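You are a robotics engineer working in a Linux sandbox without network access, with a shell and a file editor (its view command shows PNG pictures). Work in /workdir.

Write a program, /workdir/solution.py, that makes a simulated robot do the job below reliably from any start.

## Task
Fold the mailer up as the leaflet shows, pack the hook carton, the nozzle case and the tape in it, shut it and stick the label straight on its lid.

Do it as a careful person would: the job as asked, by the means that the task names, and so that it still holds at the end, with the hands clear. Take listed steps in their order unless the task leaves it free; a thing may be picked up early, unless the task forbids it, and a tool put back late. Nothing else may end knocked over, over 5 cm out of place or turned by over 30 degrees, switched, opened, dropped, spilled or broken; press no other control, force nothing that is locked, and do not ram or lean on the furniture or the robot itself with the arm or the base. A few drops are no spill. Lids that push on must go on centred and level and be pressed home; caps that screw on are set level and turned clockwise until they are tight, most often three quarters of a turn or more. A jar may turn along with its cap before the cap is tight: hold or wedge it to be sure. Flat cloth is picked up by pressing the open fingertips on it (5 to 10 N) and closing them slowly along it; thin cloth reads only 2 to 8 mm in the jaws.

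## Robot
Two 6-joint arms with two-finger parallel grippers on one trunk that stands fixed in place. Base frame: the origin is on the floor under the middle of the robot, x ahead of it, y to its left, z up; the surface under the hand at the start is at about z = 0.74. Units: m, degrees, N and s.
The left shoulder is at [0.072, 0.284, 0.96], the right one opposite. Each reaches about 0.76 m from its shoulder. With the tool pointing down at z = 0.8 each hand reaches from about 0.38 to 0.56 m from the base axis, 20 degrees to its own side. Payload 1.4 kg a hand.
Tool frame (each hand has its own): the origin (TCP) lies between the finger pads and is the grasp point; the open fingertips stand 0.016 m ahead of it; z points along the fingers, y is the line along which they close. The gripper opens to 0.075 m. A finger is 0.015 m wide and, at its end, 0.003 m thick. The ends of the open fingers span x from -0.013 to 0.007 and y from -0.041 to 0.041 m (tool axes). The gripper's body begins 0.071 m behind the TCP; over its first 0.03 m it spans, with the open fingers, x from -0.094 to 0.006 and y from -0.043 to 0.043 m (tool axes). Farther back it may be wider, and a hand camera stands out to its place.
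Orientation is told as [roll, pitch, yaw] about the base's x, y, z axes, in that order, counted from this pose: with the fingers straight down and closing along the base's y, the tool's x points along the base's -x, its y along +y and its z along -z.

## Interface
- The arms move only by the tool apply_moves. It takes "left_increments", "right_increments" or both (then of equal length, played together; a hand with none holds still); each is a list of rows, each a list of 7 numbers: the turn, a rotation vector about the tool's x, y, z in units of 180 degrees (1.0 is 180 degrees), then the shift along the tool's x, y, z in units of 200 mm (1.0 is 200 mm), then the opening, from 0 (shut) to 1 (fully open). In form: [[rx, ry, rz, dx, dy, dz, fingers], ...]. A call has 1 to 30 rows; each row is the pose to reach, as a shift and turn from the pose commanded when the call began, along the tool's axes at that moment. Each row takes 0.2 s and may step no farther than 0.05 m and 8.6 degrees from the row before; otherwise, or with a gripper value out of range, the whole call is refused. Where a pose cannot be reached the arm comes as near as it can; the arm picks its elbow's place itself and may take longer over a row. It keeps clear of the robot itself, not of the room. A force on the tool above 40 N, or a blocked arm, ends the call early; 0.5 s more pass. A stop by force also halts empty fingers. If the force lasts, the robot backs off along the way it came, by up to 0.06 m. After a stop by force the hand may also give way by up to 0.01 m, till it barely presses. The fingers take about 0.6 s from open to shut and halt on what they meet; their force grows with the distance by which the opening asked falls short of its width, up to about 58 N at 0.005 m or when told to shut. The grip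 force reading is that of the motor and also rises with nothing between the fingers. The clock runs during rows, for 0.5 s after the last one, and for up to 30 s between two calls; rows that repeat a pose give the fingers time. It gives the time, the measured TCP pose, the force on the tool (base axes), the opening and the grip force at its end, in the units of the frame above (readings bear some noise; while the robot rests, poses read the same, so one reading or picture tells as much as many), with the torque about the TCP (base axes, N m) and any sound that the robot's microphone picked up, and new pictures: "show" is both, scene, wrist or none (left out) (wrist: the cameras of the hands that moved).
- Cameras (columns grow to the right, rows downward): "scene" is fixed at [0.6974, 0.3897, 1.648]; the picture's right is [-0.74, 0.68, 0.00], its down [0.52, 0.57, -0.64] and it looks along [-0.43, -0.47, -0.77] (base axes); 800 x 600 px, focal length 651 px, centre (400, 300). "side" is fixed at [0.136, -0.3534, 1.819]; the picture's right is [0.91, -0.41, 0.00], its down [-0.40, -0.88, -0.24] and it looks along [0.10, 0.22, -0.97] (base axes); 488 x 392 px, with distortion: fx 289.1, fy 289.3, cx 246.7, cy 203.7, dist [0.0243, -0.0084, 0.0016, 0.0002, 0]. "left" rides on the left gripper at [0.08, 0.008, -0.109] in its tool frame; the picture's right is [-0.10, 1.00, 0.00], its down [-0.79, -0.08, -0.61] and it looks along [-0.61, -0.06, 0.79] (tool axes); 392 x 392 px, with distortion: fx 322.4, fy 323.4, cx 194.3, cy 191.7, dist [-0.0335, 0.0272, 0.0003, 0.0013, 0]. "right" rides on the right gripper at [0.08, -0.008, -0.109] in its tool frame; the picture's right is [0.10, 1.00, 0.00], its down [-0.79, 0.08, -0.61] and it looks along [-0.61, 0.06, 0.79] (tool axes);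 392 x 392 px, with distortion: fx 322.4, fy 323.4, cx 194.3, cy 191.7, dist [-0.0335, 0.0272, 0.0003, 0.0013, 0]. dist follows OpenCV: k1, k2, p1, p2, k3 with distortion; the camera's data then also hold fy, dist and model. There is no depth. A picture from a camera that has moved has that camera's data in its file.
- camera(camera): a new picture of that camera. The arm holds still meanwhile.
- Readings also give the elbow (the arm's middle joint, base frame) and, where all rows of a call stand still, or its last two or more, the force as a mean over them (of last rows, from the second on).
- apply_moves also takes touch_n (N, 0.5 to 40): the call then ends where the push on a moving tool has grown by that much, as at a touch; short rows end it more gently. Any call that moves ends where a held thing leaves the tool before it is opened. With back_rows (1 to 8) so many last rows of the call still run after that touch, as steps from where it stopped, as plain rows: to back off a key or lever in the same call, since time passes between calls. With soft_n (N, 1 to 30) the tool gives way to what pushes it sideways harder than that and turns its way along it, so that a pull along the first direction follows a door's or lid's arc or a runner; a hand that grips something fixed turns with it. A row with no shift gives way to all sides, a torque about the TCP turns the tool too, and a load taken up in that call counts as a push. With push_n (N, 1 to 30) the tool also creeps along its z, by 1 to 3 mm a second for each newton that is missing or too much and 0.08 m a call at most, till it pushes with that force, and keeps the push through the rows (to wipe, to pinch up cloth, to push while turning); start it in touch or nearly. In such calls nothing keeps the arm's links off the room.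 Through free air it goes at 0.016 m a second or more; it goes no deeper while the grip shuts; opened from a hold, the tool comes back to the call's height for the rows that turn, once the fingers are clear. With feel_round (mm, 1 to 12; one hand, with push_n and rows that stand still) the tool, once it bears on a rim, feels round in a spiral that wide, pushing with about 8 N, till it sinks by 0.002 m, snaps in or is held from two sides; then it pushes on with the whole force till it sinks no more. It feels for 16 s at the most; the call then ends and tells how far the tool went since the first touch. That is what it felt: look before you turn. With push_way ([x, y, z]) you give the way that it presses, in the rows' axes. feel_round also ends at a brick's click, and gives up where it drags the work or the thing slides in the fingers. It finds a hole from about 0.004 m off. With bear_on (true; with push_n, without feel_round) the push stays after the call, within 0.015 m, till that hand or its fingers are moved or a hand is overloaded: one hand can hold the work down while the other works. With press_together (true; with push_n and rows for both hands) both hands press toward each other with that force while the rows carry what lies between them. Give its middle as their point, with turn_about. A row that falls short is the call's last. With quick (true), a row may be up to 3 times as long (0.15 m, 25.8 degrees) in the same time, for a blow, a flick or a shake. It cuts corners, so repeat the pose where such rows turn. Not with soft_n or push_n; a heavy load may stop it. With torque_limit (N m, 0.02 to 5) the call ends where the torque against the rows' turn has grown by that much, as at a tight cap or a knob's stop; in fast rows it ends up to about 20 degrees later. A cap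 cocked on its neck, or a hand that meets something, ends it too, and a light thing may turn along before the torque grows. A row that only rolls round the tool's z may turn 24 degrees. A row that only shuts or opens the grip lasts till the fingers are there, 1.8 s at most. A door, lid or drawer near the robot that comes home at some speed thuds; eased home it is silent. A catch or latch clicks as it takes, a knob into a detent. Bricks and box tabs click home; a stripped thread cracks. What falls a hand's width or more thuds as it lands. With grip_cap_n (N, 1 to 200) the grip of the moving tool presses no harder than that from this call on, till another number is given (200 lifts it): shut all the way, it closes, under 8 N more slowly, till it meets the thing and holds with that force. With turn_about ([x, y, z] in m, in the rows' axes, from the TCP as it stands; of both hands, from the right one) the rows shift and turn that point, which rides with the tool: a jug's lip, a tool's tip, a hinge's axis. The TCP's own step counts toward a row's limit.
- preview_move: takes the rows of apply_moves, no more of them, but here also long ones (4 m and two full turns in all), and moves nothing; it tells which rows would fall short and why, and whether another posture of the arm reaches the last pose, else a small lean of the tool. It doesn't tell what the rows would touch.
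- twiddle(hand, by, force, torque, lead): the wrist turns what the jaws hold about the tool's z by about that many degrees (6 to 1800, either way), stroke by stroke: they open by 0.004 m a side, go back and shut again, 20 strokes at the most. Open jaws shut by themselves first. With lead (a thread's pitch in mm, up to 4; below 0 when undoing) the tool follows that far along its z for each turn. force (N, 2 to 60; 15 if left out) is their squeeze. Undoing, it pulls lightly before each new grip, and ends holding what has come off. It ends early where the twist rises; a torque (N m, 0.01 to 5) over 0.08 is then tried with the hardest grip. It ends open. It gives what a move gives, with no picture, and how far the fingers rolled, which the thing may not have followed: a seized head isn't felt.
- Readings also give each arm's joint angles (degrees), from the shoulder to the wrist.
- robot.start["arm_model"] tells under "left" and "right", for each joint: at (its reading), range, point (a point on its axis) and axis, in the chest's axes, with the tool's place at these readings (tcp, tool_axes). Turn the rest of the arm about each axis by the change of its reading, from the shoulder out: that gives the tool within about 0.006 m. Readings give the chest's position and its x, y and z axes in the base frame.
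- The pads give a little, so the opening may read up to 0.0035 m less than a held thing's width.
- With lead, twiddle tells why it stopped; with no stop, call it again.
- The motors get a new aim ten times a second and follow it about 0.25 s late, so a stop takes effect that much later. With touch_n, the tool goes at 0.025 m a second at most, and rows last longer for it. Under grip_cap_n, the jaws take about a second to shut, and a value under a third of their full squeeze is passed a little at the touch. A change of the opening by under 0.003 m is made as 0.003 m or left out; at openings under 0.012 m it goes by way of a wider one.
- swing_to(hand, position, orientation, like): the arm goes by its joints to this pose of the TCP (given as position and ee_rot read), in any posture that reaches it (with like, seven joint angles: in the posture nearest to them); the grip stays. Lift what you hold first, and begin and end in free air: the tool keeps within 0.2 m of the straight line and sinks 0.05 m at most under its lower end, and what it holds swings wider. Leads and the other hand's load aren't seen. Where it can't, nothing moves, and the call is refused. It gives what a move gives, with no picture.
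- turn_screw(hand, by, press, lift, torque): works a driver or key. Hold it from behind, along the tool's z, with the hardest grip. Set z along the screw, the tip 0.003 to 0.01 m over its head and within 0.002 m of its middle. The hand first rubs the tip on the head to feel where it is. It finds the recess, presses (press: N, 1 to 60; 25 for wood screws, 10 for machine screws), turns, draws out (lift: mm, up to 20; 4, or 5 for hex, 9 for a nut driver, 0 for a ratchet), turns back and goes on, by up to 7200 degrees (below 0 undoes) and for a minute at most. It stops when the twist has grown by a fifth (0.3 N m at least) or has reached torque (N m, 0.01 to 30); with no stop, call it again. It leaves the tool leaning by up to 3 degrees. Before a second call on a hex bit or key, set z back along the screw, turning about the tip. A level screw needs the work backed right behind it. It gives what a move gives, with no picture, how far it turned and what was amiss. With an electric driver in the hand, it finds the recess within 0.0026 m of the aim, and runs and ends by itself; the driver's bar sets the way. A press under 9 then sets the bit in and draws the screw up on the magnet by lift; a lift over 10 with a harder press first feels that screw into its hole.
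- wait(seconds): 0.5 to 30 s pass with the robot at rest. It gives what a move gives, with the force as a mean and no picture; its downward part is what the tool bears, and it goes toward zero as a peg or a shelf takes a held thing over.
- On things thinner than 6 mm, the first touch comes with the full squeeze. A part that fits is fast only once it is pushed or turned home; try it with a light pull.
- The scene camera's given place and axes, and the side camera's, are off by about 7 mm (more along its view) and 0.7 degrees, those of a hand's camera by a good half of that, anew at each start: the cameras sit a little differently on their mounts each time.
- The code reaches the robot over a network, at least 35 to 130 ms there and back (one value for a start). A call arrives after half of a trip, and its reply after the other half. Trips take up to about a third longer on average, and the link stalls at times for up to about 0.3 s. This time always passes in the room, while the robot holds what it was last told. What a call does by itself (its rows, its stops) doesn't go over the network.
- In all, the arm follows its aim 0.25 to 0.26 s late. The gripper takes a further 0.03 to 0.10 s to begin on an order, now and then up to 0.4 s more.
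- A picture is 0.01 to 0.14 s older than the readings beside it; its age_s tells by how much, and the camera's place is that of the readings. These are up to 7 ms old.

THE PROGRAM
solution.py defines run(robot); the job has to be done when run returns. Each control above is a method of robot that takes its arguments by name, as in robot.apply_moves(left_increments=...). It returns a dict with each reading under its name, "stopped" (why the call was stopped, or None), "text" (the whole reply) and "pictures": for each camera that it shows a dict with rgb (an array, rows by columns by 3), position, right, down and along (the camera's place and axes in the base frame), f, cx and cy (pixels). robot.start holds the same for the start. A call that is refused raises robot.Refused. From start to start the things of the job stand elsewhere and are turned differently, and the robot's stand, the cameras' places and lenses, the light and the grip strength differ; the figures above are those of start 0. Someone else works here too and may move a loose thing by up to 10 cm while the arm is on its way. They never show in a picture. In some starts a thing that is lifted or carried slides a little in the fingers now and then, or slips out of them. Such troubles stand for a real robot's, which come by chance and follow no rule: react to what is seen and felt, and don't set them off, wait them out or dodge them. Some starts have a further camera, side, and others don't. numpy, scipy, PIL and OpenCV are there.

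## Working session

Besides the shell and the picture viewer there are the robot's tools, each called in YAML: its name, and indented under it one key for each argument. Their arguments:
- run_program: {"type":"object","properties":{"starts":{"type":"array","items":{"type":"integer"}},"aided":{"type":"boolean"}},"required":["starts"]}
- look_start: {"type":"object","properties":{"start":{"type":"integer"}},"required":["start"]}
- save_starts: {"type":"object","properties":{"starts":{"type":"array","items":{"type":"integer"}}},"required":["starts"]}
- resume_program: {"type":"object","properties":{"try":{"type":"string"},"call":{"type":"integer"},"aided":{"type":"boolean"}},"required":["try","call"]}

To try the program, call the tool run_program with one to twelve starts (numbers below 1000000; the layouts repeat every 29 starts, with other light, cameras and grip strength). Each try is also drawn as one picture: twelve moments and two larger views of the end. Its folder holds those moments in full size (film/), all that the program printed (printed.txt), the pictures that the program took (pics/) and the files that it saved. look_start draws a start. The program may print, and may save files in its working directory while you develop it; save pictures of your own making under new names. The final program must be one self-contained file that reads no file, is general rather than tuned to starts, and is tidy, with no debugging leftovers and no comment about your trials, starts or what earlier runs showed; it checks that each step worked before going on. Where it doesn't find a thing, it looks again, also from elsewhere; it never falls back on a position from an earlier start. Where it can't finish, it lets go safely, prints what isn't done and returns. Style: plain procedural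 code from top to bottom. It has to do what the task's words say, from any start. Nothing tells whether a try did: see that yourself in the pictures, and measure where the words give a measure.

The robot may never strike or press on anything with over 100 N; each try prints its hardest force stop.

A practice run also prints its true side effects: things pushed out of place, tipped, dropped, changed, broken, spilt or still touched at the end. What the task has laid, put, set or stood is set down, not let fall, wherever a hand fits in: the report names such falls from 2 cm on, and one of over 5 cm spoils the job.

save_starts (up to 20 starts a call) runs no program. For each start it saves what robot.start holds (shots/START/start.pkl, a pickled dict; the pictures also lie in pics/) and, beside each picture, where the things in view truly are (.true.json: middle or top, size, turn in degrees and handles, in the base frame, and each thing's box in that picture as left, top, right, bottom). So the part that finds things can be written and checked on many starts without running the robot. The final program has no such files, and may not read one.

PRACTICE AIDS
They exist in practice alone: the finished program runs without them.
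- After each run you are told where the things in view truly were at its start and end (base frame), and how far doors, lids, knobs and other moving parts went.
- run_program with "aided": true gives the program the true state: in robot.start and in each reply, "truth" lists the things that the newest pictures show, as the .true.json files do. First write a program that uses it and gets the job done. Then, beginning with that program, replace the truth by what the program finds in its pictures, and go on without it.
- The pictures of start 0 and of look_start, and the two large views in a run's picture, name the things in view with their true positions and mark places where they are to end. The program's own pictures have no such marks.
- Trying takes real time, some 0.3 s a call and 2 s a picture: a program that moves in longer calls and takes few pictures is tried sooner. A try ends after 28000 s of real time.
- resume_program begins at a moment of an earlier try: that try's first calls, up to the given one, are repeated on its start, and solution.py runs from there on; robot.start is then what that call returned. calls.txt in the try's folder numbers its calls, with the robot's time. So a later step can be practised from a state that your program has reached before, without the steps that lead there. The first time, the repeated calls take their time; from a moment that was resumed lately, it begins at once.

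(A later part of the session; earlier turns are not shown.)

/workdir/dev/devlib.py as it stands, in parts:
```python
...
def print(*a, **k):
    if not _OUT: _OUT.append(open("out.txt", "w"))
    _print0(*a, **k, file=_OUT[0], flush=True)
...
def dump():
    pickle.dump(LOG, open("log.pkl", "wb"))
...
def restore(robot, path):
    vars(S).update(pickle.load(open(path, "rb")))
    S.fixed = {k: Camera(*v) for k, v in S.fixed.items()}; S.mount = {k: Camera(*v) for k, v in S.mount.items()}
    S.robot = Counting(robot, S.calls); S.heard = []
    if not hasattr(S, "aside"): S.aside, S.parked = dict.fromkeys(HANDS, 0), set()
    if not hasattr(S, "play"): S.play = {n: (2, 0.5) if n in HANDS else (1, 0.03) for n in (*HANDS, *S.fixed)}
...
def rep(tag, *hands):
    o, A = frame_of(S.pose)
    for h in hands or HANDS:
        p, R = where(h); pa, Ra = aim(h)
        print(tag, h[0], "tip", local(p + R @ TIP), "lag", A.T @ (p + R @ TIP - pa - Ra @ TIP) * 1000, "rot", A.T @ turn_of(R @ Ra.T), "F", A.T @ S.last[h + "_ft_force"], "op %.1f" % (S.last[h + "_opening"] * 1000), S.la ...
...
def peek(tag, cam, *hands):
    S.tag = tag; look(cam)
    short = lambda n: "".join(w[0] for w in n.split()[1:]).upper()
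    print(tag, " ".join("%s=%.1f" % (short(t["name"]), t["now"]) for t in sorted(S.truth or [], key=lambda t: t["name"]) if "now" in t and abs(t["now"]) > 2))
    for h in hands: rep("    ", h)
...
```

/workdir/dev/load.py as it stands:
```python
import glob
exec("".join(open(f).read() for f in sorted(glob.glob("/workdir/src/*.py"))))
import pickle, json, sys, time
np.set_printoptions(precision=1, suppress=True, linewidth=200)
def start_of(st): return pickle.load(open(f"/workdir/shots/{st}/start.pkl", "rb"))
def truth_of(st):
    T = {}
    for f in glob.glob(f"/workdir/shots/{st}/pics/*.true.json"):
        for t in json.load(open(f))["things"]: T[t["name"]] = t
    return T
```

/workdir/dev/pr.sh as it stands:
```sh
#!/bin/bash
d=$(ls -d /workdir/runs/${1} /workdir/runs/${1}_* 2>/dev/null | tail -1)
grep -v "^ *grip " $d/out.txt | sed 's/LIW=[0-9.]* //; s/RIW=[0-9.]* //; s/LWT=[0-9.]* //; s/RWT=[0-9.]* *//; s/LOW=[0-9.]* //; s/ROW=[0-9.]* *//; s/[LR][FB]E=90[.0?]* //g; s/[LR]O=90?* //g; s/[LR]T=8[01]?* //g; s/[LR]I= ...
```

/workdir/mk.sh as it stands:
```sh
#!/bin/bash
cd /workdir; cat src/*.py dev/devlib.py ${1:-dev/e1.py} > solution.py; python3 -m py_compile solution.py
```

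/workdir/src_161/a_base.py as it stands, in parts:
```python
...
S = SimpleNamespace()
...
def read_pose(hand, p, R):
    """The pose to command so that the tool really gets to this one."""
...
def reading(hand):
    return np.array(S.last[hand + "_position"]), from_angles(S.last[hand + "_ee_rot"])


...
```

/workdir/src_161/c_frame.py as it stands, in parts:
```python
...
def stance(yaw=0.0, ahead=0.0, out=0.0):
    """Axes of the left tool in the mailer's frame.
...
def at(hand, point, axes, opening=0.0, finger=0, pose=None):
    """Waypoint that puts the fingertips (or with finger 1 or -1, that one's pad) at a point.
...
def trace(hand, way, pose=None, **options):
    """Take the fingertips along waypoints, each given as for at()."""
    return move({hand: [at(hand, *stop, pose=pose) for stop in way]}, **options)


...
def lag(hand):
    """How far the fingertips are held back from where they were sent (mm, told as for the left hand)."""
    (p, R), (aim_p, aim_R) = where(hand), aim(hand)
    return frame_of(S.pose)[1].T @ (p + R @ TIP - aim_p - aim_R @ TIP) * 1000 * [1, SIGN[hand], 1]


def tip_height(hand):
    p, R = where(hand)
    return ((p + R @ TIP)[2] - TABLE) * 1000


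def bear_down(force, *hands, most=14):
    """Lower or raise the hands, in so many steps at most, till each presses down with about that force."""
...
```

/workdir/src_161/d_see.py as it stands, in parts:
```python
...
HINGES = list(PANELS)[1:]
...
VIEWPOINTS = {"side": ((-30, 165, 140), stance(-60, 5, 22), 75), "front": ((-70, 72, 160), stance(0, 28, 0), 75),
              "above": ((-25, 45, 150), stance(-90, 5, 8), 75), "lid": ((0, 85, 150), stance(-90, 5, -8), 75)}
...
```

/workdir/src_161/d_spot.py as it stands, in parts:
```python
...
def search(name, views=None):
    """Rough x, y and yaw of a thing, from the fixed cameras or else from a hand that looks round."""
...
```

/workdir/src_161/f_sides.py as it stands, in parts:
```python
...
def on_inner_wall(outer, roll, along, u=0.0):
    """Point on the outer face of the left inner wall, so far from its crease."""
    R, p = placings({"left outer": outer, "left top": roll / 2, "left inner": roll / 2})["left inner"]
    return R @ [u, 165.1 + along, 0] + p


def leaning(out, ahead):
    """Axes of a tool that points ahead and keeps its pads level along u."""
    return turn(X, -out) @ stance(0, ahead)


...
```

```bash
cd /workdir && sed -n '86,168p' src/f_sides.py; cat src/i_label.py; grep -n -A3 "def pinches_card" src/*.py
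```

```text
def on_inner_wall(outer, roll, along, u=0.0):
    """Point on the outer face of the left inner wall, so far from its crease."""
    R, p = placings({"left outer": outer, "left top": roll / 2, "left inner": roll / 2})["left inner"]
    return R @ [u, 165.1 + along, 0] + p


def leaning(out, ahead):
    """Axes of a tool that points ahead and keeps its pads level along u."""
    return turn(X, -out) @ stance(0, ahead)


def raise_side(hand):
    """Take the flat side panel up by its cut edge and crease its outer wall, which springs half way back."""
    def edge(out, z):
        return (0, 227.3 + out, z), stance(0, 3, 8), 55, 1

    def face(outer, roll, along, out, ahead, opening):
        return on_inner_wall(outer, roll, along) + [0, 0, floor - 1], leaning(out, ahead), opening, 1

    trace(hand, [((20, 220, 130), stance(0, 3, 25), 55), edge(10, 50)])
    floor = feel_table(hand, edge(10, 0))
    trace(hand, [edge(9, floor - 0.5), edge(-14, floor - 0.5)], step=0.005)
    trace(hand, [face(3, 10, 48, 8, 3, 55), face(8, 20, 48, 12, 3, 55), face(15, 25, 48, 20, 3, 55)], step=0.02)
    trace(hand, [face(30, 30, 48, 35, 10, 55), face(45, 30, 48, 40, 15, 50), face(60, 30, 48, 40, 20, 45),
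                 face(75, 30, 48, 40, 25, 45), face(90, 35, 48, 40, 25, 45)], step=0.02)
    trace(hand, [face(60, 20, 48, 40, 20, 45), face(30, 10, 55, 45, 15, 55), face(25, 0, 90, 45, 15, 55)], step=0.02)


def pinch_ears(hand):
    """Stand the back wall up by its ear, then take both ears of this side where their ends meet.

    A light pinch that slides down them draws the back wall the rest of the way.
    """
    def on_ear(angle, v, opening, back=0):
        R, p = placings({"back": angle})["back"]
        axes = turn(Y, 90 - angle) @ leaning(0, 44)
        return R @ [81, v, 23] + p - back * axes[:, 2], axes, opening

    axes, angle = leaning(0, 40), S.folds["back"]
    trace(hand, [((0, 190, 170), leaning(20, 25), 28), ((-5, 94, 130), leaning(0, 30), 28)])
    if angle < 80:
        trace(hand, [on_ear(angle, 94, 28, 60)])
        trace(hand, [on_ear(angle, 94, 28)], step=0.02)
        trace(hand, [on_ear(angle, 91, 0)], rest=3)
        trace(hand, [on_ear(a, 90, 0) for a in np.linspace(angle, 92, 5)[1:]])
        trace(hand, [on_ear(88, 92, 28)], rest=2)
        locate(worked={"back": 78, hand + " back ear": 78})
    else:
        trace(hand, [((14, 94, 80), axes, 28)])
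    trace(hand, [((11, 93, 22), axes, 28)], step=0.015)
    trace(hand, [((11, 90, 22), axes, 0)], rest=6, grip_cap_n=8)
    level = where(hand)[0][2] - (86.5 - S.folds["back"]) / 900
    for _ in range(6):
        missing = where(hand)[0][2] - level
        if missing < 0.001:
            break
        go(hand, aim(hand)[0] - Z * (missing + 0.001), aim(hand)[1], step=0.004)
    locate(worked={"back": 87, hand + " back ear": 91, hand + " front ear": 91})
    go(hand, *aim(hand), rest=3, grip_cap_n=200)
    lean_on(hand)


def straddle_side(hand):
    """Push the side wall up and over the ears, and open the jaws astride it. Tells whether it stayed upright.

    The inner finger keeps moving inward while the jaws open, or its friction would drag the wall back out.
    """
    def face(outer, roll, along, out, ahead):
        axes = leaning(out, ahead)
        return on_inner_wall(outer, max(roll, bent), along, -10) + 3 * axes[:, 1], axes, 0, -1

    bent = S.folds[hand + " top"] + S.folds[hand + " inner"] - 8
    under = face(np.clip(S.folds[hand + " outer"] - 17, 8, 25), 3, 45, 40, 15)
    clear = under[0][1] + 24
    trace(hand, [((-10, clear, 120), leaning(35, 15), 0), ((-10, clear, under[0][2] + 2), leaning(35, 15), 0), under])
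    trace(hand, [face(25, 8, 45, 50, 15), face(45, 15, 45, 50, 15), face(70, 20, 40, 45, 20), face(90, 35, 35, 35, 28),
                 face(90, 60, 34, 18, 28), face(90, 80, 34, -4, 28)], step=0.02)
    trace(hand, [((-10, v, 77), leaning(-8, 28), opening, -1) for v, opening in np.linspace((57, 10), (41, 70), 7)], rest=1)
    trace(hand, [((-10, 43, 58), leaning(0, 28), 68, -1)], step=0.008)
    rep("astride", hand)  #dev
    return lag(hand)[1] < 8




# ---------------------------------------------------------------- the label

LABEL_PLACE = -20  # v of the label's middle on the lid, mm


def label_grip(dip, slant, u, v, z, opening=0.0, roll=0.0):
    """Stop for the lower pad, with the jaws over and under the label's near edge.

    The hand slants in from the left, and the plane between its jaws dips toward the label's far edge.
    """
    axes = turn(X, roll) @ turn(Y, dip) @ turn(Z, -slant) @ np.column_stack([-Y, -Z, X])
    return np.array([u, v, z], float), axes, opening, 1


def on_corner(dip, back=0):
    """Place along u and height of the pinch when the label's near strip is bent up by the dip."""
    out, z = polar(dip, 17 + back)
    return -15 - out, z - 1.5


def choose_scoop(place):
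    """Dip and slant at which the left hand reaches the label, and a stop from which it sees it."""
    choices = []
    for dips, slants in (((35, 45, 30, 55), (20, 25, 30, 15, 10)), ((45, 55, 65), (20, 30, 38, 45))):
        for dip, slant in ((dip, slant) for dip in dips for slant in slants):
            stops = [label_grip(dip, slant, u, v, FEEDER + z, opening, roll) for u, v, z, opening, roll in (
                (-60, 15, 60, 40, 0), (-62, 40, -8, 30, 0), (-30, 40, 10, 30, 0), (-30, 20, 135, 0, 24))]
            least = min(leeway("left", *at("left", *stop, pose=place)[:2]) for stop in stops)
            choices.append((least, (dip, slant, stops[0])))
    return within_reach(choices, "label")


def find_label():
    """The label's x, y and yaw and its height (mm) as the left hand sees them, and that hand's dip and slant."""
    place = search("label")
    for _ in range(4):
        dip, slant, stop = choose_scoop(place)
        travel({"left": at("left", *stop, pose=place)})
        S.tag = "find label"  #dev
        view = look("left")
        score, seen = spot(view, "label", place, 0.16, 0.002)
        seen, level, share = fit_label(view, seen, FEEDER) if score > 0.4 else (place, 0, 0)
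        print("label %.2f share %.2f level %.1f" % (score, share, level), (seen - place) * [1000, 1000, 1], dip, slant)  #dev
        judge("label", seen)  #dev
        if share < 0.4:
            park("left")
            place = search("label")
        elif (np.abs(seen - place) < [0.015, 0.015, 8]).all():
            return seen, level, dip, slant
        else:
            place = seen
    raise Failed("the label is not seen well enough")


def take_label():
    """Scoop up the label's free left corner, pinch it and peel the label off sideways. Gives the hand's slant."""
    place, level, dip, slant = find_label()

    def stop(u, v, z, opening=0.0, roll=0.0):
        return label_grip(dip, slant, u, v, level + z, opening, roll)

    opening, (u, z) = np.interp(dip, [35, 55, 65], [26, 42, 56]), on_corner(dip)
    under = min(-36, -43.5 + 8 / np.tan(np.radians(dip)))
    trace("left", [stop(-62, 44, 30, opening), stop(-62, 44, -8, opening)], place, step=0.015)
    trace("left", [stop(under, 40, -8, opening)], place, step=0.008)
    trace("left", [stop(under, 40, -2, opening), stop(u, 40, z, opening)], place, step=0.005)
    trace("left", [stop(u, 40, z, gap) for gap in (*np.arange(opening - 12, 18, -12), 0)], place, rest=3, grip_cap_n=200)
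    lab("shut", "left")  #dev
    way = [stop(*([0, line, 0] + turn(X, roll) @ [u, 40 - line, z]), roll=roll)
           for roll, line in ((8, 28), (16, 25), (24, 15), (24, -10), (24, -50), (24, -270))]
    trace("left", way, place, step=0.005, swing=3)
    lab("off", "left", "scene")  #dev
    return slant


def label_error(held):
    """How far the label lies from its place on the lid (u, v in mm, yaw) as the right hand sees both from above."""
    view, guess = look("right"), last_state()
    state, _ = fit_mailer([view], guess, np.r_[8, 8, 3, 1, 1, 3, np.full(len(HINGES), 0.3)])
    axes = turn(Z, state[5])[:2, :2]
    wanted = np.r_[(state[:2] + axes @ [0.5, LABEL_PLACE]) / 1000, state[5]]
    seen, _, share = fit_label(view, wanted, LID + state[2] + 1, held)
    error = np.r_[(seen - wanted)[:2] @ axes * 1000, seen[2] - wanted[2]]
    print("label error", error, "share %.2f" % share, (state - guess)[:6])  #dev
    lab("   ")  #dev
    return error if share > 0.4 else None


def lay_label(slant):
    """Rest the label's far edge on the lid and slide it straight, pin that edge and draw the lower finger out.

    Laid flat it would stick at once. Tells whether there was a label in the hand.
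    """
    def stop(u, v, z, opening=0.0):
        return label_grip(30, slant, u, v, LID + 8 + z, opening)

    (u, z), (out, up) = on_corner(30), on_corner(30, 40)
    origin, axes = frame_of(S.pose)
    place = np.r_[(origin + axes @ [-0.001, LABEL_PLACE / 1000, 0])[:2], S.pose[2]]
    travel({"left": at("left", *stop(u, 40, 80), pose=place), "right": at("right", *VIEWPOINTS["lid"])})
    trace("left", [stop(u, 40, z)], place, step=0.008)
    S.tag = "laid"  #dev
    for attempt in range(5):
        error = label_error(held=True)
        if error is None and not attempt:
            trace("left", [stop(u, 40, 80)], place)
            return False
        if error is None or (np.abs(error) < [1.5, 3, 1.2]).all():
            break
        place = place - np.r_[axes[:2, :2] @ error[:2] / 1000, error[2]]
        trace("left", [stop(u, 40, z)], place, step=0.004, swing=2)
    pin = stance(0, 10, 22)
    travel({"right": at("right", (32, 50, 110), pin, 0)})
    trace("right", [((32, 40, LID + 8), pin)], step=0.012)
    trace("right", [((32, 40, LID - 2), pin)], step=0.004)
    bear_down(12, "right")
    rep("pinned", "right")  #dev
    lab("pinned", "scene")  #dev
    trace("left", [stop(u, 40, z - 5, 12)], place, rest=3)
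    trace("left", [stop(out, 40, up - 7, 12)], place, step=0.005)
    lab("free", "scene")  #dev
    trace("left", [stop(out, 80, 70, 12)], place)
    park("left")
    return True


def press_label():
    """Dab the label down all over, from its far edge to its near one; wiping would drag the box along."""
    axes, depth = stance(0, 10, 10), LID - lag("right")[2]
    way = [((32, 40, LID + 12), axes)]
    for u, columns in ((32, 1), (0, -1), (-30, 1)):
        for v in (60, 40, 20, 0, -20)[::columns]:
            way += [((u, v, z), axes) for z in (LID + 8, depth, depth, depth, LID + 8)]
    trace("right", way, step=0.02)
    trace("right", [((-40, 60, LID + 70), axes)])


def label():
    for _ in range(3):
        park(*HANDS)
        if lay_label(take_label()):
            break
    else:
        raise Failed("the label is not caught")
    press_label()
    locate("right", viewpoint="lid")
    error = label_error(held=False)
    park("right")
    if error is None or abs(error[2]) > 5:
        raise Failed("the label does not lie straight on the lid")
src/e_walls.py:21:def pinches_card(hand):
src/e_walls.py-22-    return 0.0008 < S.last[hand + "_opening"] < 0.014
src/e_walls.py-23-
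src/e_walls.py-24-
```

```bash
cd /workdir && grep -m3 "^SHORT" runs/162_start207/out.txt; for f in runs/1[3-6]*_start*/out.txt; do b=$(grep "lock_sides:5" $f | head -1); [ -z "$b" ] && continue; echo "$f $(grep -c '^squeezed r' $f) $(grep -c '^squeezed l' $f) $(grep 'pinch_ears:29' $f | grep -o 'back=[0-9/]*') $(echo $b | grep -o 'front=[0-9/]*')"; done | sed 's/runs.//; s/.out.txt//; s/start//' | sort -k4 | paste - - - | column -t; cat src/d_model.py
```

```text
SHORT out of reach ["left hand out of reach, approached as far as the arm can: row 4 (row 4: the arm would meet the robot's body; short by 0.012 m and 0.0 degrees)"]
SHORT out of reach ["left hand out of reach, approached as far as the arm can: row 1 (row 1: the arm would meet the robot's body; short by 0.007 m and 0.0 degrees)"]
SHORT out of reach ["left hand out of reach, approached as far as the arm can: row 1 (row 1: the arm would meet the robot's body; short by 0.004 m and 0.0 degrees)"]


# ---------------------------------------------------------------- the mailer as hinged panels

def both_sides(half):
    return half + [(u, -v) for u, v in half[::-1]]


# Each panel: the one it hangs on, the way from its crease to its end, how far out that crease lies, and its
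# outline in the flat blank (mm). Side panels are given for the left and mirrored.
MIDDLE_PANELS = {
    "front": ("base", (-1, 0), 54, both_sides([(-54, 90), (-118.5, 90), (-118.5, 10), (-113, 8.5), (-109.5, 4)])),
    "back": ("base", (1, 0), 54, both_sides([(54, 90), (118.5, 90)])),
    "lid": ("back", (1, 0), 118.5, both_sides([(118.5, 82.5), (223, 82.5)])),
    "flap": ("lid", (1, 0), 223, both_sides([(223, 77.5), (263, 77.5), (272.6, 74.4), (279.5, 67.4), (282.8, 58)]))}
SIDE_PANELS = {
    "front ear": ("front", 90, [(-116.5, 90), (-114.8, 115.3), (-100.6, 139.5), (-60, 139.5), (-56, 90)]),
    "back ear": ("back", 90, [(56, 90), (60, 139.5), (100.6, 139.5), (114.8, 115.3), (116.5, 90)]),
    "wing": ("lid", 82.5, [(120, 82.5), (127.4, 102.8), (135.4, 113.6), (148.6, 126.4), (165.3, 138), (196.8, 138),
                           (217, 82.5)]),
    "outer": ("base", 93.3, [(-55.1, 93.3), (-55.1, 158.4), (55.1, 158.4), (55.1, 93.3)]),
    "top": ("outer", 158.4, [(-51.2, 158.4), (-51.2, 165.1), (51.2, 165.1), (51.2, 158.4)]),
    "inner": ("top", 165.1, [(-51, 165.1), (-47.8, 227.3), (47.8, 227.3), (51, 165.1)])}
PANELS = {"base": (None, None, 0, both_sides([(-54, 93.3), (54, 93.3)])), **MIDDLE_PANELS}
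for _hand in HANDS:
    for _name, (_parent, _crease, _outline) in SIDE_PANELS.items():
        PANELS[_hand + " " + _name] = (_parent if _parent in PANELS else _hand + " " + _parent, (0, SIGN[_hand]),
                                       _crease, [(u, v * SIGN[_hand]) for u, v in _outline[::SIGN[_hand]]])


def placings(folds):
    """For each panel the turn and shift (mm) that take it from the flat blank to its place in the mailer's frame."""
    placed = {"base": (np.eye(3), np.zeros(3))}
    for name, (parent, way, crease, _) in list(PANELS.items())[1:]:
        R, p = placed[parent]
        hinge = np.array([way[0] * crease, way[1] * crease, 1.5])
        fold = turn([way[1], -way[0], 0], folds.get(name, 0))
        placed[name] = R @ fold, p + R @ (hinge - fold @ hinge)
    return placed


def grip(panel, folds, uv, slant, opening=0.0):
    """Stop that pinches a left panel at a point of the flat blank.

    Seen on the flat blank, the hand comes from the left, or by the slant from the lid's side.
    """
    R, p = placings(folds)[panel]
    back = R @ [np.sin(np.radians(slant)), np.cos(np.radians(slant)), 0]
    return R @ np.r_[uv, 1.5] + p, np.column_stack([np.cross(R[:, 2], back), -R[:, 2], -back]), openingbash: column: command not found
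```

```bash
cd /workdir && python3 - <<'E'
import glob,re
rows=[]
for f in glob.glob('runs/1[2-6]*_start*/out.txt'):
    t=open(f).read()
    m=re.search(r'CK 2 .*?(CK 3 |FAILED)',t,re.S)
    if not m: continue
    s=m.group(0)
    b=re.search(r'pinch_ears:\d+.*\n.*pinch_ears:\d+.*?back=([\d/]+)',s); 
    l=re.search(r'lock_sides:5.*',s)
    rows.append((len(re.findall('^squeezed r',s,re.M)),len(re.findall('^squeezed l',s,re.M)),b and b[1],l and re.findall(r'(?:front|back)=([\d/]+)',l[0]),f[5:-8].replace('start','')))
from collections import Counter
print(Counter(r[0] for r in rows),Counter(r[1] for r in rows))
for r in sorted(rows,key=lambda r:(r[2] or '').split('/')[-1]):
    print(r[0],r[1],r[2],r[4],end=' | ')
E
```

```text
Counter({1: 47, 2: 23, 3: 8, 4: 2, 5: 1}) Counter({1: 59, 2: 15, 4: 3, 0: 3, 3: 1})
1 2 84 135_165 | 1 1 86/85 154_184 | 2 1 85 135_159 | 4 0 85 124_43 | 2 1 85 154_180 | 1 1 85 135_161 | 4 0 85 124_40 | 1 2 85/85 135_170 | 1 1 86 162_197 | 2 1 86 161_193 | 1 1 86 128_45 | 1 1 86 161_192 | 2 1 86/86 161_191 | 1 1 86 128_46 | 2 1 86 162_196 | 2 2 86 162_207 | 1 1 86 128_44 | 1 1 86 120_30 | 1 1 86 124_29 | 1 4 87 120_37 | 1 1 87 128_52 | 2 2 87 154_177 | 3 1 87 150_1020 | 1 1 87 162_213 | 1 1 88/87 135_162 | 1 2 87 130_67 | 1 1 87 162_200 | 3 1 88/87 162_201 | 2 2 87 150_1086 | 2 1 87 140_145 | 3 2 87 161_196 | 1 1 87 128_53 | 2 3 87 150_1078 | 1 1 87 124_35 | 2 1 87 161_188 | 3 2 88/88 135_163 | 2 2 88 124_36 | 1 1 87/88 154_178 | 2 1 88 128_51 | 1 1 88 135_155 | 1 1 87/88 128_49 | 1 1 88 161_190 | 2 1 88 128_72 | 1 1 88 135_156 | 2 1 88 130_142 | 1 2 88 130_129 | 3 2 88 130_143 | 3 1 88 128_47 | 1 1 88/88 124_34 | 2 1 88 150_145 | 1 1 88 130_126 | 2 1 88 161_195 | 2 1 88 124_32 | 1 1 88 162_198 | 1 1 88 135_173 | 2 1 88 120_33 | 1 1 88 162_203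 | 1 2 88/88 161_187 | 1 1 88 161_186 | 1 4 88 120_50 | 2 1 89 161_210 | 1 1 89 135_158 | 2 1 89 150_1029 | 1 1 89/89 150_1010 | 1 1 89 162_210 | 1 1 89 130_118 | 1 2 89 130_123 | 1 1 89 161_189 | 2 2 89 128_48 | 3 1 89 128_69 | 1 1 89 162_204 | 1 1 89 124_31 | 1 1 89 120_41 | 1 1 89 135_160 | 3 1 89 130_137 | 1 1 90 130_117 | 1 1 90 150_153 | 1 4 90 120_39 | 1 2 90 135_164 | 2 1 89/90 161_194 | 5 0 91/92 162_199 | 
```

```bash
cd /workdir && python3 - <<'E'
import cv2,numpy as np
a=cv2.imread('runs/162_start199/film.png')[600:]; b=cv2.imread('runs/162_start202/film.png')[600:]
cv2.imwrite('v/a.png',np.vstack([a,b]))
E
```

```text
(no output)
```

View /workdir/v/a.png

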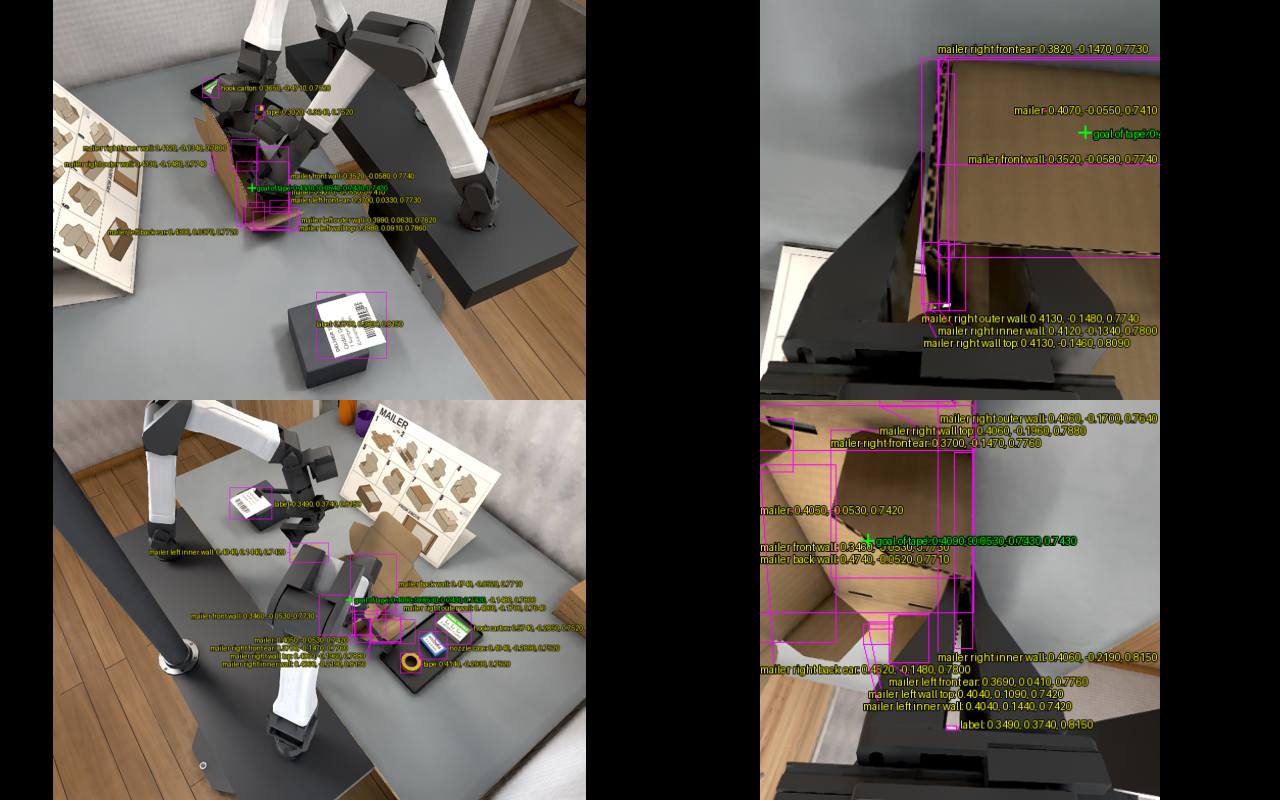

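```bash
cd /workdir && cat > dev/e7.py <<'E'
def run(robot):
    restore(robot, "/workdir/runs/162_start202/ck_1.pkl"); S.robot.n = 295
    e = [e for e in pickle.load(open("/workdir/runs/162_start202/log.pkl", "rb")) if e["tag"] == "prepare_side:7"][-1]
    S.last = robot.start if "left_position" in robot.start else robot.wait(seconds=0.5)
    S.pose = e["pose"]; p, R, op = at("left", *VIEWPOINTS["side"]); S.parked = set()
    S.command = {"left": read_pose("left", p, R), "right": reading("right")}; S.opening = {"left": op, "right": 0}
    st = e["fit"]; S.pose, S.folds, S.locked = np.r_[st[:2] / 1000, st[5]], dict(zip(HINGES, st[6:])), e["locked"]
    hand = "left"
    print("errors", S.errors)
    try:
        for force, lean, push in ((13, 8, 14), (20, 8, 14), (13, 16, 14), (20, 16, 19)):
            def edge(out, z): return (0, 227.3 + out, z), stance(0, 3, lean), 55, 1
            def face(outer, roll, along, out, ahead, opening): return on_inner_wall(outer, roll, along) + [0, 0, floor - 1], leaning(max(out, lean), ahead), opening, 1
            print("==", force, lean, push)
            trace(hand, [((20, 220, 130), stance(0, 3, 25), 55), edge(10, 50)])
            trace(hand, [edge(10, 12)]); rep("12", hand)
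            trace(hand, [edge(10, 0)], step=0.005); rep("0", hand)
            start = tip_height(hand) - lag(hand)[2]
            for _ in range(8):
                n = S.robot.n; bear_down(force, hand, most=1)
                if S.robot.n == n: break
                rep("bear", hand)
            floor = tip_height(hand) - start; print("floor", floor)
            peek("down", "left")
            trace(hand, [edge(9, floor - 0.5)], step=0.005); rep("eased", hand)
            trace(hand, [edge(-push, floor - 0.5)], step=0.005); peek("pushed", "left", hand)
            trace(hand, [face(3, 10, 62 - push, 8, 3, 55), face(8, 20, 62 - push, 12, 3, 55), face(15, 25, 48, 20, 3, 55)], step=0.02); peek("up", "left", hand)
            trace(hand, [edge(25, 60)]); peek("off", "left")
    finally: dump()
E
./mk.sh dev/e7.py; sed -n '290,312p' runs/162_start202/calls.txt | tr '\n' ' '
```

```text
290 390.5 s apply_moves 291 392.7 s apply_moves 292 392.8 s camera 293 392.8 s camera 294 392.9 s camera 295 393.0 s camera 296 396.9 s apply_moves 297 397.9 s apply_moves 298 399.1 s apply_moves 299 399.9 s apply_moves 300 400.7 s apply_moves 301 402.4 s apply_moves 302 404.1 s apply_moves 303 406.9 s apply_moves 304 409.7 s apply_moves 305 412.7 s apply_moves 306 412.8 s camera 307 412.9 s camera 308 413.0 s camera 309 413.1 s camera 310 416.9 s apply_moves 311 417.9 s apply_moves 312 419.1 s apply_moves 
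```

resume_program:
  try: "162_start202"
  call: 295
  aided: true

```text
start 202: the program ran to its end; ended at 439 s after 52 calls; force stops 0; side effects: order box front is still touched; picture: runs/163_start202/film.png
truly, at the start (base frame, m): mailer middle [0.33, 0.002, 0.741], turned -86.0 degrees; hook carton middle [0.574, -0.285, 0.752], turned -83.0 degrees; mailer inside top [0.334, 0.002, 0.743], turned -86.0 degrees; nozzle case middle [0.494, -0.289, 0.752], turned -93.0 degrees; tape middle [0.414, -0.293, 0.752], turned 93.0 degrees; label middle [0.349, 0.374, 0.815], turned -88.0 degrees; mailer left outer wall middle [0.321, 0.127, 0.741], turned to -0.0 degrees (shut 90.0, open 0.0); mailer left wall top middle [0.319, 0.163, 0.741], turned to 0.0 degrees (shut 90.0, open 0.0); mailer left front ear middle [0.237, 0.109, 0.741], turned to -0.0 degrees (shut 90.0, open 0.0); mailer left back ear middle [0.407, 0.121, 0.741], turned to 0.0 degrees (shut 90.0, open 0.0); mailer left inner wall middle [0.316, 0.198, 0.741], turned to 0.0 degrees (shut 90.0, open 0.0); mailer front wall middle [0.244, -0.004, 0.741], turned to 0.0 degrees (shut 90.0, open 0.0); mailer back wall middle [0.416, 0.007, 0.741], turned to -0.0 degrees (shut 90.0, open 0.0); mailer left lid wing middle [0.494, 0.119, 0.741], turned to 0.0 degrees (shut 90.0, open 0.0); mailer lid middle [0.501, 0.013, 0.741], turned to -0.0 degrees (shut 90.0, open 0.0); mailer right outer wall middle [0.338, -0.124, 0.741], turned to -0.0 degrees (shut 90.0, open 0.0)
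truly, at the end (base frame, m): mailer middle [0.405, -0.053, 0.742], turned -90.0 degrees; hook carton middle [0.574, -0.285, 0.752], turned -83.0 degrees; mailer inside top [0.409, -0.053, 0.743], turned -90.0 degrees; nozzle case middle [0.494, -0.289, 0.752], turned -93.0 degrees; tape middle [0.414, -0.293, 0.752], turned 93.0 degrees; label middle [0.349, 0.374, 0.815], turned -88.0 degrees; mailer right front ear middle [0.37, -0.147, 0.776], turned to 80.0 degrees (shut 90.0, open 0.0); mailer front wall middle [0.346, -0.053, 0.773], turned to 81.3 degrees (shut 90.0, open 0.0); mailer left inner wall middle [0.404, 0.144, 0.742], turned to 0.1 degrees (shut 90.0, open 0.0); mailer right outer wall middle [0.406, -0.17, 0.764], turned to 42.5 degrees (shut 90.0, open 0.0); mailer right wall top middle [0.406, -0.196, 0.788], turned to 5.7 degrees (shut 90.0, open 0.0); mailer left wall top middle [0.404, 0.109, 0.742], turned to -0.0 degrees (shut 90.0, open 0.0); mailer right back ear middle [0.452, -0.148, 0.78], turned to 77.6 degrees (shut 90.0, open 0.0); mailer right inner wall middle [0.406, -0.219, 0.815], turned to 1.3 degrees (shut 90.0, open 0.0); mailer left outer wall middle [0.405, 0.073, 0.742], turned to 0.1 degrees (shut 90.0, open 0.0); mailer left front ear middle [0.369, 0.041, 0.776], turned to 81.1 degrees (shut 90.0, open 0.0)
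truly, parts that move: mailer left outer wall turns from 90 (shut) to 0 (open) degrees: -0 at the start, -0 to 0.7 on the way, 0.1 at the end; mailer left wall top turns from 90 (shut) to 0 (open) degrees: 0 at the start, -0.1 to 1.2 on the way, -0 at the end; mailer left front ear turns from 90 (shut) to 0 (open) degrees: -0 at the start, -0 to 140.2 on the way, 81.1 at the end; mailer left back ear turns from 90 (shut) to 0 (open) degrees: 0 at the start, -1.1 to 140.5 on the way, 80.6 at the end; mailer left inner wall turns from 90 (shut) to 0 (open) degrees: 0 at the start, 0 to 0.1 on the way, 0.1 at the end; mailer front wall turns from 90 (shut) to 0 (open) degrees: 0 at the start, -0.4 to 112.9 on the way, 81.3 at the end; mailer back wall turns from 90 (shut) to 0 (open) degrees: -0 at the start, -0 to 139.6 on the way, 63.8 at the end; mailer left lid wing turns from 90 (shut) to 0 (open) degrees: 0 at the start, 0 to 0 on the way, 0 at the end
```

```bash
cd /workdir; dev/pr.sh 163_start202 | sed 's/[LR][FB]E=[0-9.]* *//g'; python3 dev/show.py 163_start202 "(0,1,2,12,13,14)" 460 3
```

```text
errors {'left': array([-1.4, -0.1, 0.5, 3.1, -1.3, 3.2, 1.7, 2. , -2. , -0.2, 0.7, 0.2, 0.5, -1. , 0.4, -0.1, -0.1]), 'right': array([-0.7, 
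== 13 8 14
12 l tip [ -8.2 213.9 12.7] lag [-8. 3.9 -3.1] rot [1.1 1.4 0.3] F [ 1.9 -0.8 0.1] op 54.9 
0 l tip [ -8.2 214.8 2.7] lag [-8. 4.8 -1.2] rot [1.2 1.6 0.4] F [-3.2 -0.4 8.6] op 54.9 
bear l tip [ -8.2 214.7 2.8] lag [-8. 4.6 -0.1] rot [1.1 1.6 0.4] F [ 1.3 -0.2 8.7] op 54.9 
bear l tip [ -8.5 215. 2.2] lag [-8.3 5. 0.3] rot [1.2 1.7 0.4] F [ 0.5 -0.5 13.3] op 54.9 
floor -1.6300905020758365
down FW=81.3 
eased l tip [ -8.7 214.4 2.3] lag [-8.5 5.4 0.6] rot [1.2 1.7 0.3] F [ 1.8 -0.2 14.7] op 54.9 
pushed FW=81.3 
 l tip [ -9.3 209.5 1.1] lag [-9.1 23.5 -0.6] rot [ 5.3 1.5 -0.5] F [ 4.3 6.4 13.3] op 54.2 
up FW=81.3 
 l tip [ -7. 179.5 52.8] lag [-7. 5.5 -5.1] rot [1.2 1.4 0.3] F [ 5.5 -1.4 -1.6] op 54.9 
off FW=81.3 
== 20 8 14
12 l tip [ -8.4 214.8 13.2] lag [-8.2 4.8 -2.6] rot [0.9 1.4 0.2] F [ 0.6 -0.7 0.7] op 54.9 
0 l tip [ -8.5 215.5 3.2] lag [-8.3 5.4 -0.6] rot [1. 1.4 0.3] F [-1.4 0.4 7.7] op 54.9 
bear l tip [ -8.5 215.4 2.6] lag [-8.3 5.4 1.5] rot [1. 1.6 0.3] F [-0.4 -0.6 12.1] op 54.9 
bear l tip [ -8.7 215.6 2.1] lag [-8.5 5.5 2.8] rot [1. 1.7 0.4] F [-1.3 -0.9 16.4] op 54.9 
bear l tip [ -9. 215.7 1.8] lag [-8.8 5.7 3.3] rot [1.1 1.7 0.3] F [-1.1 0.2 18.5] op 54.9 
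floor -2.0165137363375822
down FW=81.3 
eased l tip [ -9.4 214.4 2.7] lag [-9.2 5.3 1.4] rot [1. 1.7 0.2] F [-0. -0.1 13.1] op 54.9 
pushed FW=81.3 
 l tip [ -9.4 209.9 1. ] lag [-9.2 23.9 -0.3] rot [ 5.4 1.7 -0.6] F [-1.2 10.4 14.7] op 54.2 
up FW=81.3 
 l tip [ -6.2 178.8 51.4] lag [-6.2 4.8 -6.2] rot [1.3 1.5 0.6] F [ 3.5 -2. -0.4] op 54.9 
off FW=81.3 
== 13 16 14
12 l tip [ -7.2 217.3 16.2] lag [-6.8 6.4 -3.4] rot [0.8 1.4 0.2] F [0.1 0.3 1.7] op 54.9 
0 l tip [ -8.5 216. 7.4] lag [-8.1 5.2 -0.2] rot [0.8 1.6 0. ] F [0.5 2.1 9.3] op 54.9 
bear l tip [ -8.7 216. 7.2] lag [-8.3 5.2 0.4] rot [0.8 1.6 0. ] F [ 1.1 1.2 12. ] op 54.9 
floor -0.40063365396616124
down FW=81.3 
eased l tip [ -8.6 215.7 7.2] lag [-8.2 5.9 0.6] rot [1. 1.6 0.1] F [-1.8 2.7 11. ] op 54.9 
pushed FW=81.2 
 l tip [ -8.9 212.9 3.8] lag [-8.5 26.1 -2.8] rot [ 6.2 1.3 -0.4] F [ 0.5 8.7 17.1] op 55.3 
up FW=81.3 
 l tip [ -6.4 178.6 53.2] lag [-6.4 4.6 -5.9] rot [1.2 1.6 0.4] F [ 3.2 -0.9 -1.5] op 54.9 
off FW=81.3 
== 20 16 19
12 l tip [ -7.9 215.3 15.9] lag [-7.5 4.5 -3.6] rot [0.7 1.5 0.1] F [-1.9 0.1 0.8] op 54.9 
0 l tip [ -9.2 216.1 7. ] lag [-8.8 5.2 -0.6] rot [0.7 1.7 0.1] F [-1.2 0.8 9.6] op 54.9 
bear l tip [ -9.4 216. 6.6] lag [-9. 5.2 1.4] rot [0.6 1.8 0.2] F [-2. 1.2 12.9] op 54.9 
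bear l tip [ -9.7 215.5 6.4] lag [-9.3 4.7 2.8] rot [0.3 2. 0.2] F [-0.9 0.5 17.9] op 54.6 
floor -1.1393082975505084
down FW=81.2 
eased l tip [ -9.7 214.9 7. ] lag [-9.3 5. 1.1] rot [0.3 1.9 0.3] F [-1.8 2.3 12.9] op 54.9 
pushed FW=81.2 
 l tip [-10.1 210.9 3.4] lag [-9.7 29. -2.5] rot [ 7.1 1.5 -0.7] F [-0.5 10.2 17.6] op 55.6 
up FW=81.3 
 l tip [ -6.9 179.4 52.5] lag [-6.9 5.4 -5.9] rot [1.3 1.6 0.4] F [-3.6 0.7 0.6] op 54.9 
off FW=81.3 
```

View /workdir/v/a.png

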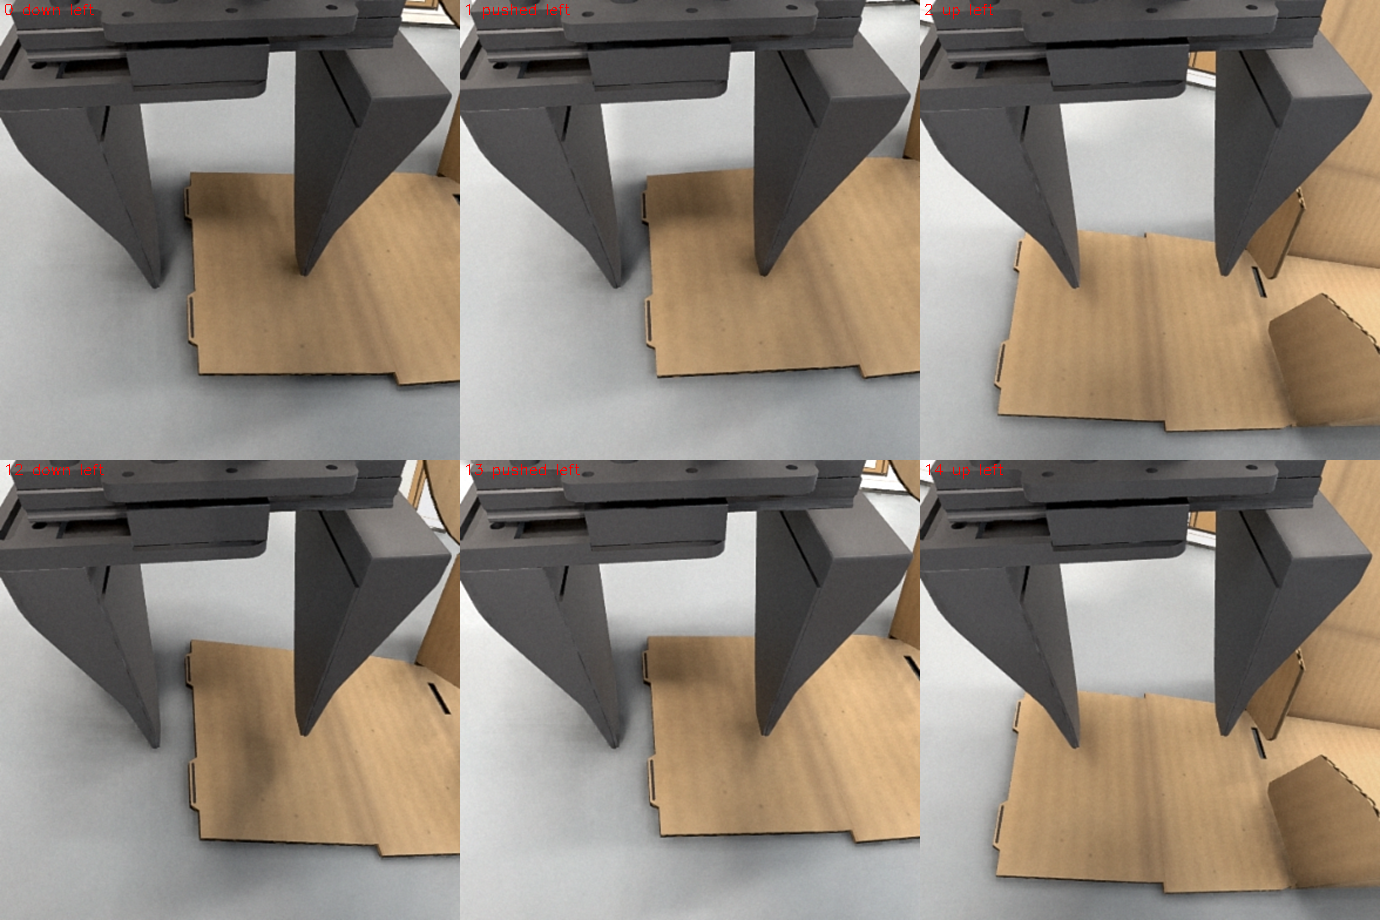

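```bash
cd /workdir && sed -n '1,85p' src/f_sides.py; grep -n "lift_edge\|feel_table" src/*.py; for f in runs/1[3-6]*_start*/out.txt; do grep -c "prepare_side:14" $f; done | sort | uniq -c;  for f in runs/1[3-6]*_start*/out.txt; do grep -c "^lift:" $f; done | sort | uniq -c; for f in runs/1[3-6]*_start*/out.txt; do grep -c "^prepare_side:7" $f; done | sort | uniq -c; cat src/e_walls.py
```

```text
# ---------------------------------------------------------------- ears and side walls

def let_go(hand, opening, back):
    """Take the load off, open the jaws so wide and draw them back so far (mm)."""
    p, R = where(hand)
    go(hand, p, R)
    go(hand, p, R, opening / 1000, rest=2, grip_cap_n=200)
    go(hand, p - R[:, 2] * back / 1000, R)


def turned(hand, point, axis, angle):
    """Waypoint that turns the hand about a line of the mailer's frame."""
    origin, frame = frame_of(S.pose)
    centre, spin, (p, R) = origin + frame @ point / 1000, turn(frame @ axis, angle), aim(hand)
    return centre + spin @ (p - centre), spin @ R, S.opening[hand]


def tilt_front_wall(hand, angle):
    move({hand: [turned(hand, [-54, 0, 1.5], Y, angle - S.folds["front"])]}, swing=3)
    S.folds["front"] = angle


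def shift_mailer(hand, pose):
    """Take the load off the mailer, which this hand holds, and slide it to a new pose."""
    for _ in range(2):
        go(hand, *where(hand))
    p, R = where(hand)
    spin = turn(Z, pose[2] - S.pose[2])
    go(hand, frame_of(pose)[0] + spin @ (p - frame_of(S.pose)[0]), spin @ R, step=0.015, swing=4)
    S.pose = np.array(pose, float)
    go(hand, *where(hand))


def take_front_wall(hand):
    angle = S.folds["front"]
    ahead, z = polar(angle, 46.5)
    point, axes = np.array([-54 - ahead, 60, z]), stance(-90, 90 - angle, 26)
    trace(hand, [(point - 60 * axes[:, 2] + [0, 0, 50], axes, 45), (point - 50 * axes[:, 2], axes, 45)])
    trace(hand, [(point, axes, 45)], step=0.02)
    trace(hand, [(point, axes, 0)], rest=3)
    if not pinches_card(hand):
        raise Failed("the front wall is not caught")


def insist(hand, stop, most=30):
    """Make up for what the arm gives under a springy load at this stop."""
    for _ in range(2):
        extra = -lag(hand)
        trace(hand, [(stop[0] + extra * min(1, most / np.linalg.norm(extra)), *stop[1:])], step=0.01)


# The hand's stance at each bend of an ear; behind the back ear it leans far out, to pass under the lid's wing.
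EAR_STANCES = {"back": {0: (0, 0, 58), 45: (15, 14, 61), 65: (32, 36, 58), 81: (38, 52, 46), 97: (32, 54, 30), 138: (15, 51, 24)},
               "front": {0: (-45, 20, 20), 45: (0, 25, 35), 90: (-15, 28, 35), 138: (-60, 10, 45)}}


def fold_ear(hand, wall, peak):
    """Push an ear round from behind with the shut fingertips, so far that it springs back to square.

    They slide toward the ear's end meanwhile, so that their friction keeps the wall drawn upright.
    """
    def stop(bend, along, off=5):
        R, p = placings({wall: upright, "left %s ear" % wall: bend})["left %s ear" % wall]
        stances = EAR_STANCES[wall]
        angles = [np.interp(bend, list(stances), column) for column in zip(*stances.values())]
        return R @ [83 if wall == "back" else -83, 90 + along, -off] + p, stance(*angles), 0

    upright = S.folds[wall] if wall == "front" else (S.folds[wall] + 85) / 2
    first = min(S.folds["%s %s ear" % (hand, wall)], 60)
    point, axes, _ = stop(first, 30, off=22)
    trace(hand, [(point + [0, 40, 70], axes), (point + [0, 35, 5], axes), (point, axes)])
    way = [stop(bend, np.interp(bend, [0, 70, peak], [32, 28, 40])) for bend in np.linspace(first, peak, 10)]
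    trace(hand, way, step=0.015)
    insist(hand, way[-1])
    pause(3)
    trace(hand, [stop(125, 43), stop(105, 48), stop(90, 52), stop(70, 45, off=14)], step=0.015)
    point, axes, _ = stop(70, 45, off=14)
    trace(hand, [(point + [0, 45, 60], axes)])


LOCKED_SIDE = {"outer": 89.6, "top": 81, "inner": 98.5, "front ear": 89.5, "back ear": 89.5}


src/c_frame.py:81:def feel_table(hand, stop):
src/c_frame.py:91:def lift_edge(hand, u, v, length, top=48, opening=55):
src/c_frame.py:101:        floor = feel_table(hand, pad(10, 0))
src/e_walls.py:35:            lift_edge("right", u, 139.5, 49.5)
src/e_walls.py:37:        low = feel_table("right", (point + [0, 52, 0], axes, 34)) + 5
src/f_sides.py:106:    floor = feel_table(hand, edge(10, 0))
     28 0
     54 2
      2 3
      1 4
     17 0
      3 1
     62 2
      2 3
      1 4
     28 0
     57 4


# ---------------------------------------------------------------- front and back wall

def ear_grip(wall, angle, bend, slant, opening=0.0, back=0.0):
    """Stop that pinches the ear of the front or back wall, the hand slanting toward the wall's upper edge."""
    s = 1 if wall == "back" else -1
    uv = np.array([92 * s, 113]) + back * turn(Z, -s * slant)[:2, 1]
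    return grip("left %s ear" % wall, {wall: angle, "left %s ear" % wall: bend}, uv, s * slant, opening)


def carry(hand, way, **options):
    """Go through (mailer's pose, stop) pairs, taking the mailer along."""
    waypoints = []
    for pose, stop in way:
        S.pose = np.array(pose, float)
        waypoints.append(at(hand, *stop))
    move({hand: waypoints}, **options)


def pinches_card(hand):
    return 0.0008 < S.last[hand + "_opening"] < 0.014


def take_ear(wall, slant):
    """Pry the right ear of a flat wall off the table and pinch it."""
    u, ear = 78 if wall == "back" else -78, "right %s ear" % wall
    pin = stance(-90, 5 if wall == "back" else 15, 20)
    point, axes, _ = ear_grip(wall, 0, 45, slant)
    locate("left")
    hold("left", u, 55, pin)
    locate("right")
    for _ in range(3):
        if S.folds[ear] < 14:
            lift_edge("right", u, 139.5, 49.5)
        trace("right", [(point + [0, 55, 35], axes, 34)])
        low = feel_table("right", (point + [0, 52, 0], axes, 34)) + 5
        higher = max(low, polar(S.folds[ear], 49.5)[1] - point[2])
        print("ear floor %.1f" % (low - 5))  #dev
        trace("right", [(point + [0, 52, higher + 2], axes, 34)])
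        if trace("right", [(point + [0, 26, higher], axes, 34), (point + [0, 0, max(low, 3)], axes, 34)], step=0.013):
            trace("right", [(point + [0, 0, max(low - 3, 0)], axes, 0)], rest=3)
            rep("ear", "right")  #dev
            if pinches_card("right"):
                trace("left", [((u, 55, 70), pin)])
                return park("left")
        trace("right", [(point + [0, 12, low + 3], axes, 34), (point + [0, 52, low + 8], axes, 34), (point + [0, 55, 45], axes, 34)])
        locate("right", worked={ear: 22})
    raise Failed("the %s wall's ear is not caught" % wall)


def raise_back_wall(y):
    """Carry the blank by the ear to where the hand has room, take a new grip and fold the wall well over."""
    trace("right", [ear_grip("back", angle, 50, 0) for angle in (0, 15, 30, 42, 54)], step=0.015)
    carry("right", [((0.35, y, -15), ear_grip("back", 54, 50, 0))], step=0.015)
    pause(2)
    trace("right", [ear_grip("back", 40, 45, 0), ear_grip("back", 26, 34, 0)], step=0.015)
    trace("right", [ear_grip("back", 26, 34, 0, 20)], rest=2)
    locate("left", worked={"back": 23, "right back ear": 28})
    park("left")
    trace("right", [ear_grip("back", 24, 40, 40, 20)])
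    trace("right", [ear_grip("back", 24, 40, 40)], rest=3)
    rep("ear", "right")  #dev
    way = [((x, y, yaw), ear_grip("back", angle, bend, 40)) for angle, bend, x, yaw in [
        (40, 48, 0.35, -12), (60, 40, 0.36, -8), (80, 20, 0.38, -4), (100, 0, 0.39, 0), (120, -8, 0.39, 0),
        (135, -12, 0.39, 0), (143, -13, 0.39, 0)]]
    carry("right", way, step=0.015)
    pause(3)
    carry("right", way[:2:-1] + [((max(0.43, S.edge + 0.105), y, 13 + 50 * y), ear_grip("back", 86, 10, 40))], step=0.015)
    trace("right", [ear_grip("back", 86, 10, 40, 25)], rest=3)
    trace("right", [ear_grip("back", 86, 10, 40, 25, 55)])
    trace("right", [((-5, 195, 115), stance(-20, 12, 18), 55)])
    locate("right", worked={"back": 77, "right back ear": 3, "right wing": -10})
    if S.folds["back"] < 60:
        raise Failed("the back wall does not stand")


def raise_front_wall(y):
    """Fold the front wall over by its ear, stand it upright and hand it to the left hand."""
    way = [((x, y, yaw + 50 * y), ear_grip("front", angle, bend, 45)) for angle, bend, x, yaw in [
        (30, 45, 0.43, 14), (60, 30, 0.41, 14), (80, 15, 0.39, 14), (100, 3, 0.37, 14), (120, -6, 0.35, 18)]]
    carry("right", way, step=0.015)
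    pause(5)
    carry("right", [way[-2], ((S.home, y, 0), ear_grip("front", 92, 15, 45))], step=0.015)
    locate("left", worked={"front": 90, "right front ear": 10, "back": 72})
    if S.folds["front"] < 55:
        raise Failed("the front wall does not stand")
    take_front_wall("left")
    let_go("right", 25, 55)
    trace("right", [((-60, 190, 130), stance(0, 3, 25), 25)])


def raise_walls():
    point, axes, _ = ear_grip("back", 0, 45, 0)
    for _ in range(3):
        if room("right", *at("right", point + [0, 55, 35], axes)[:2]) > 7:
            break
        drag_blank()
        see_blank()
    take_ear("back", 0)
    y = free_y("walls", [(0.35, -15), (0.43, 14), (0.35, 18)], -0.11, 0.09)
    raise_back_wall(y)
    take_ear("front", 45)
    raise_front_wall(y)
```

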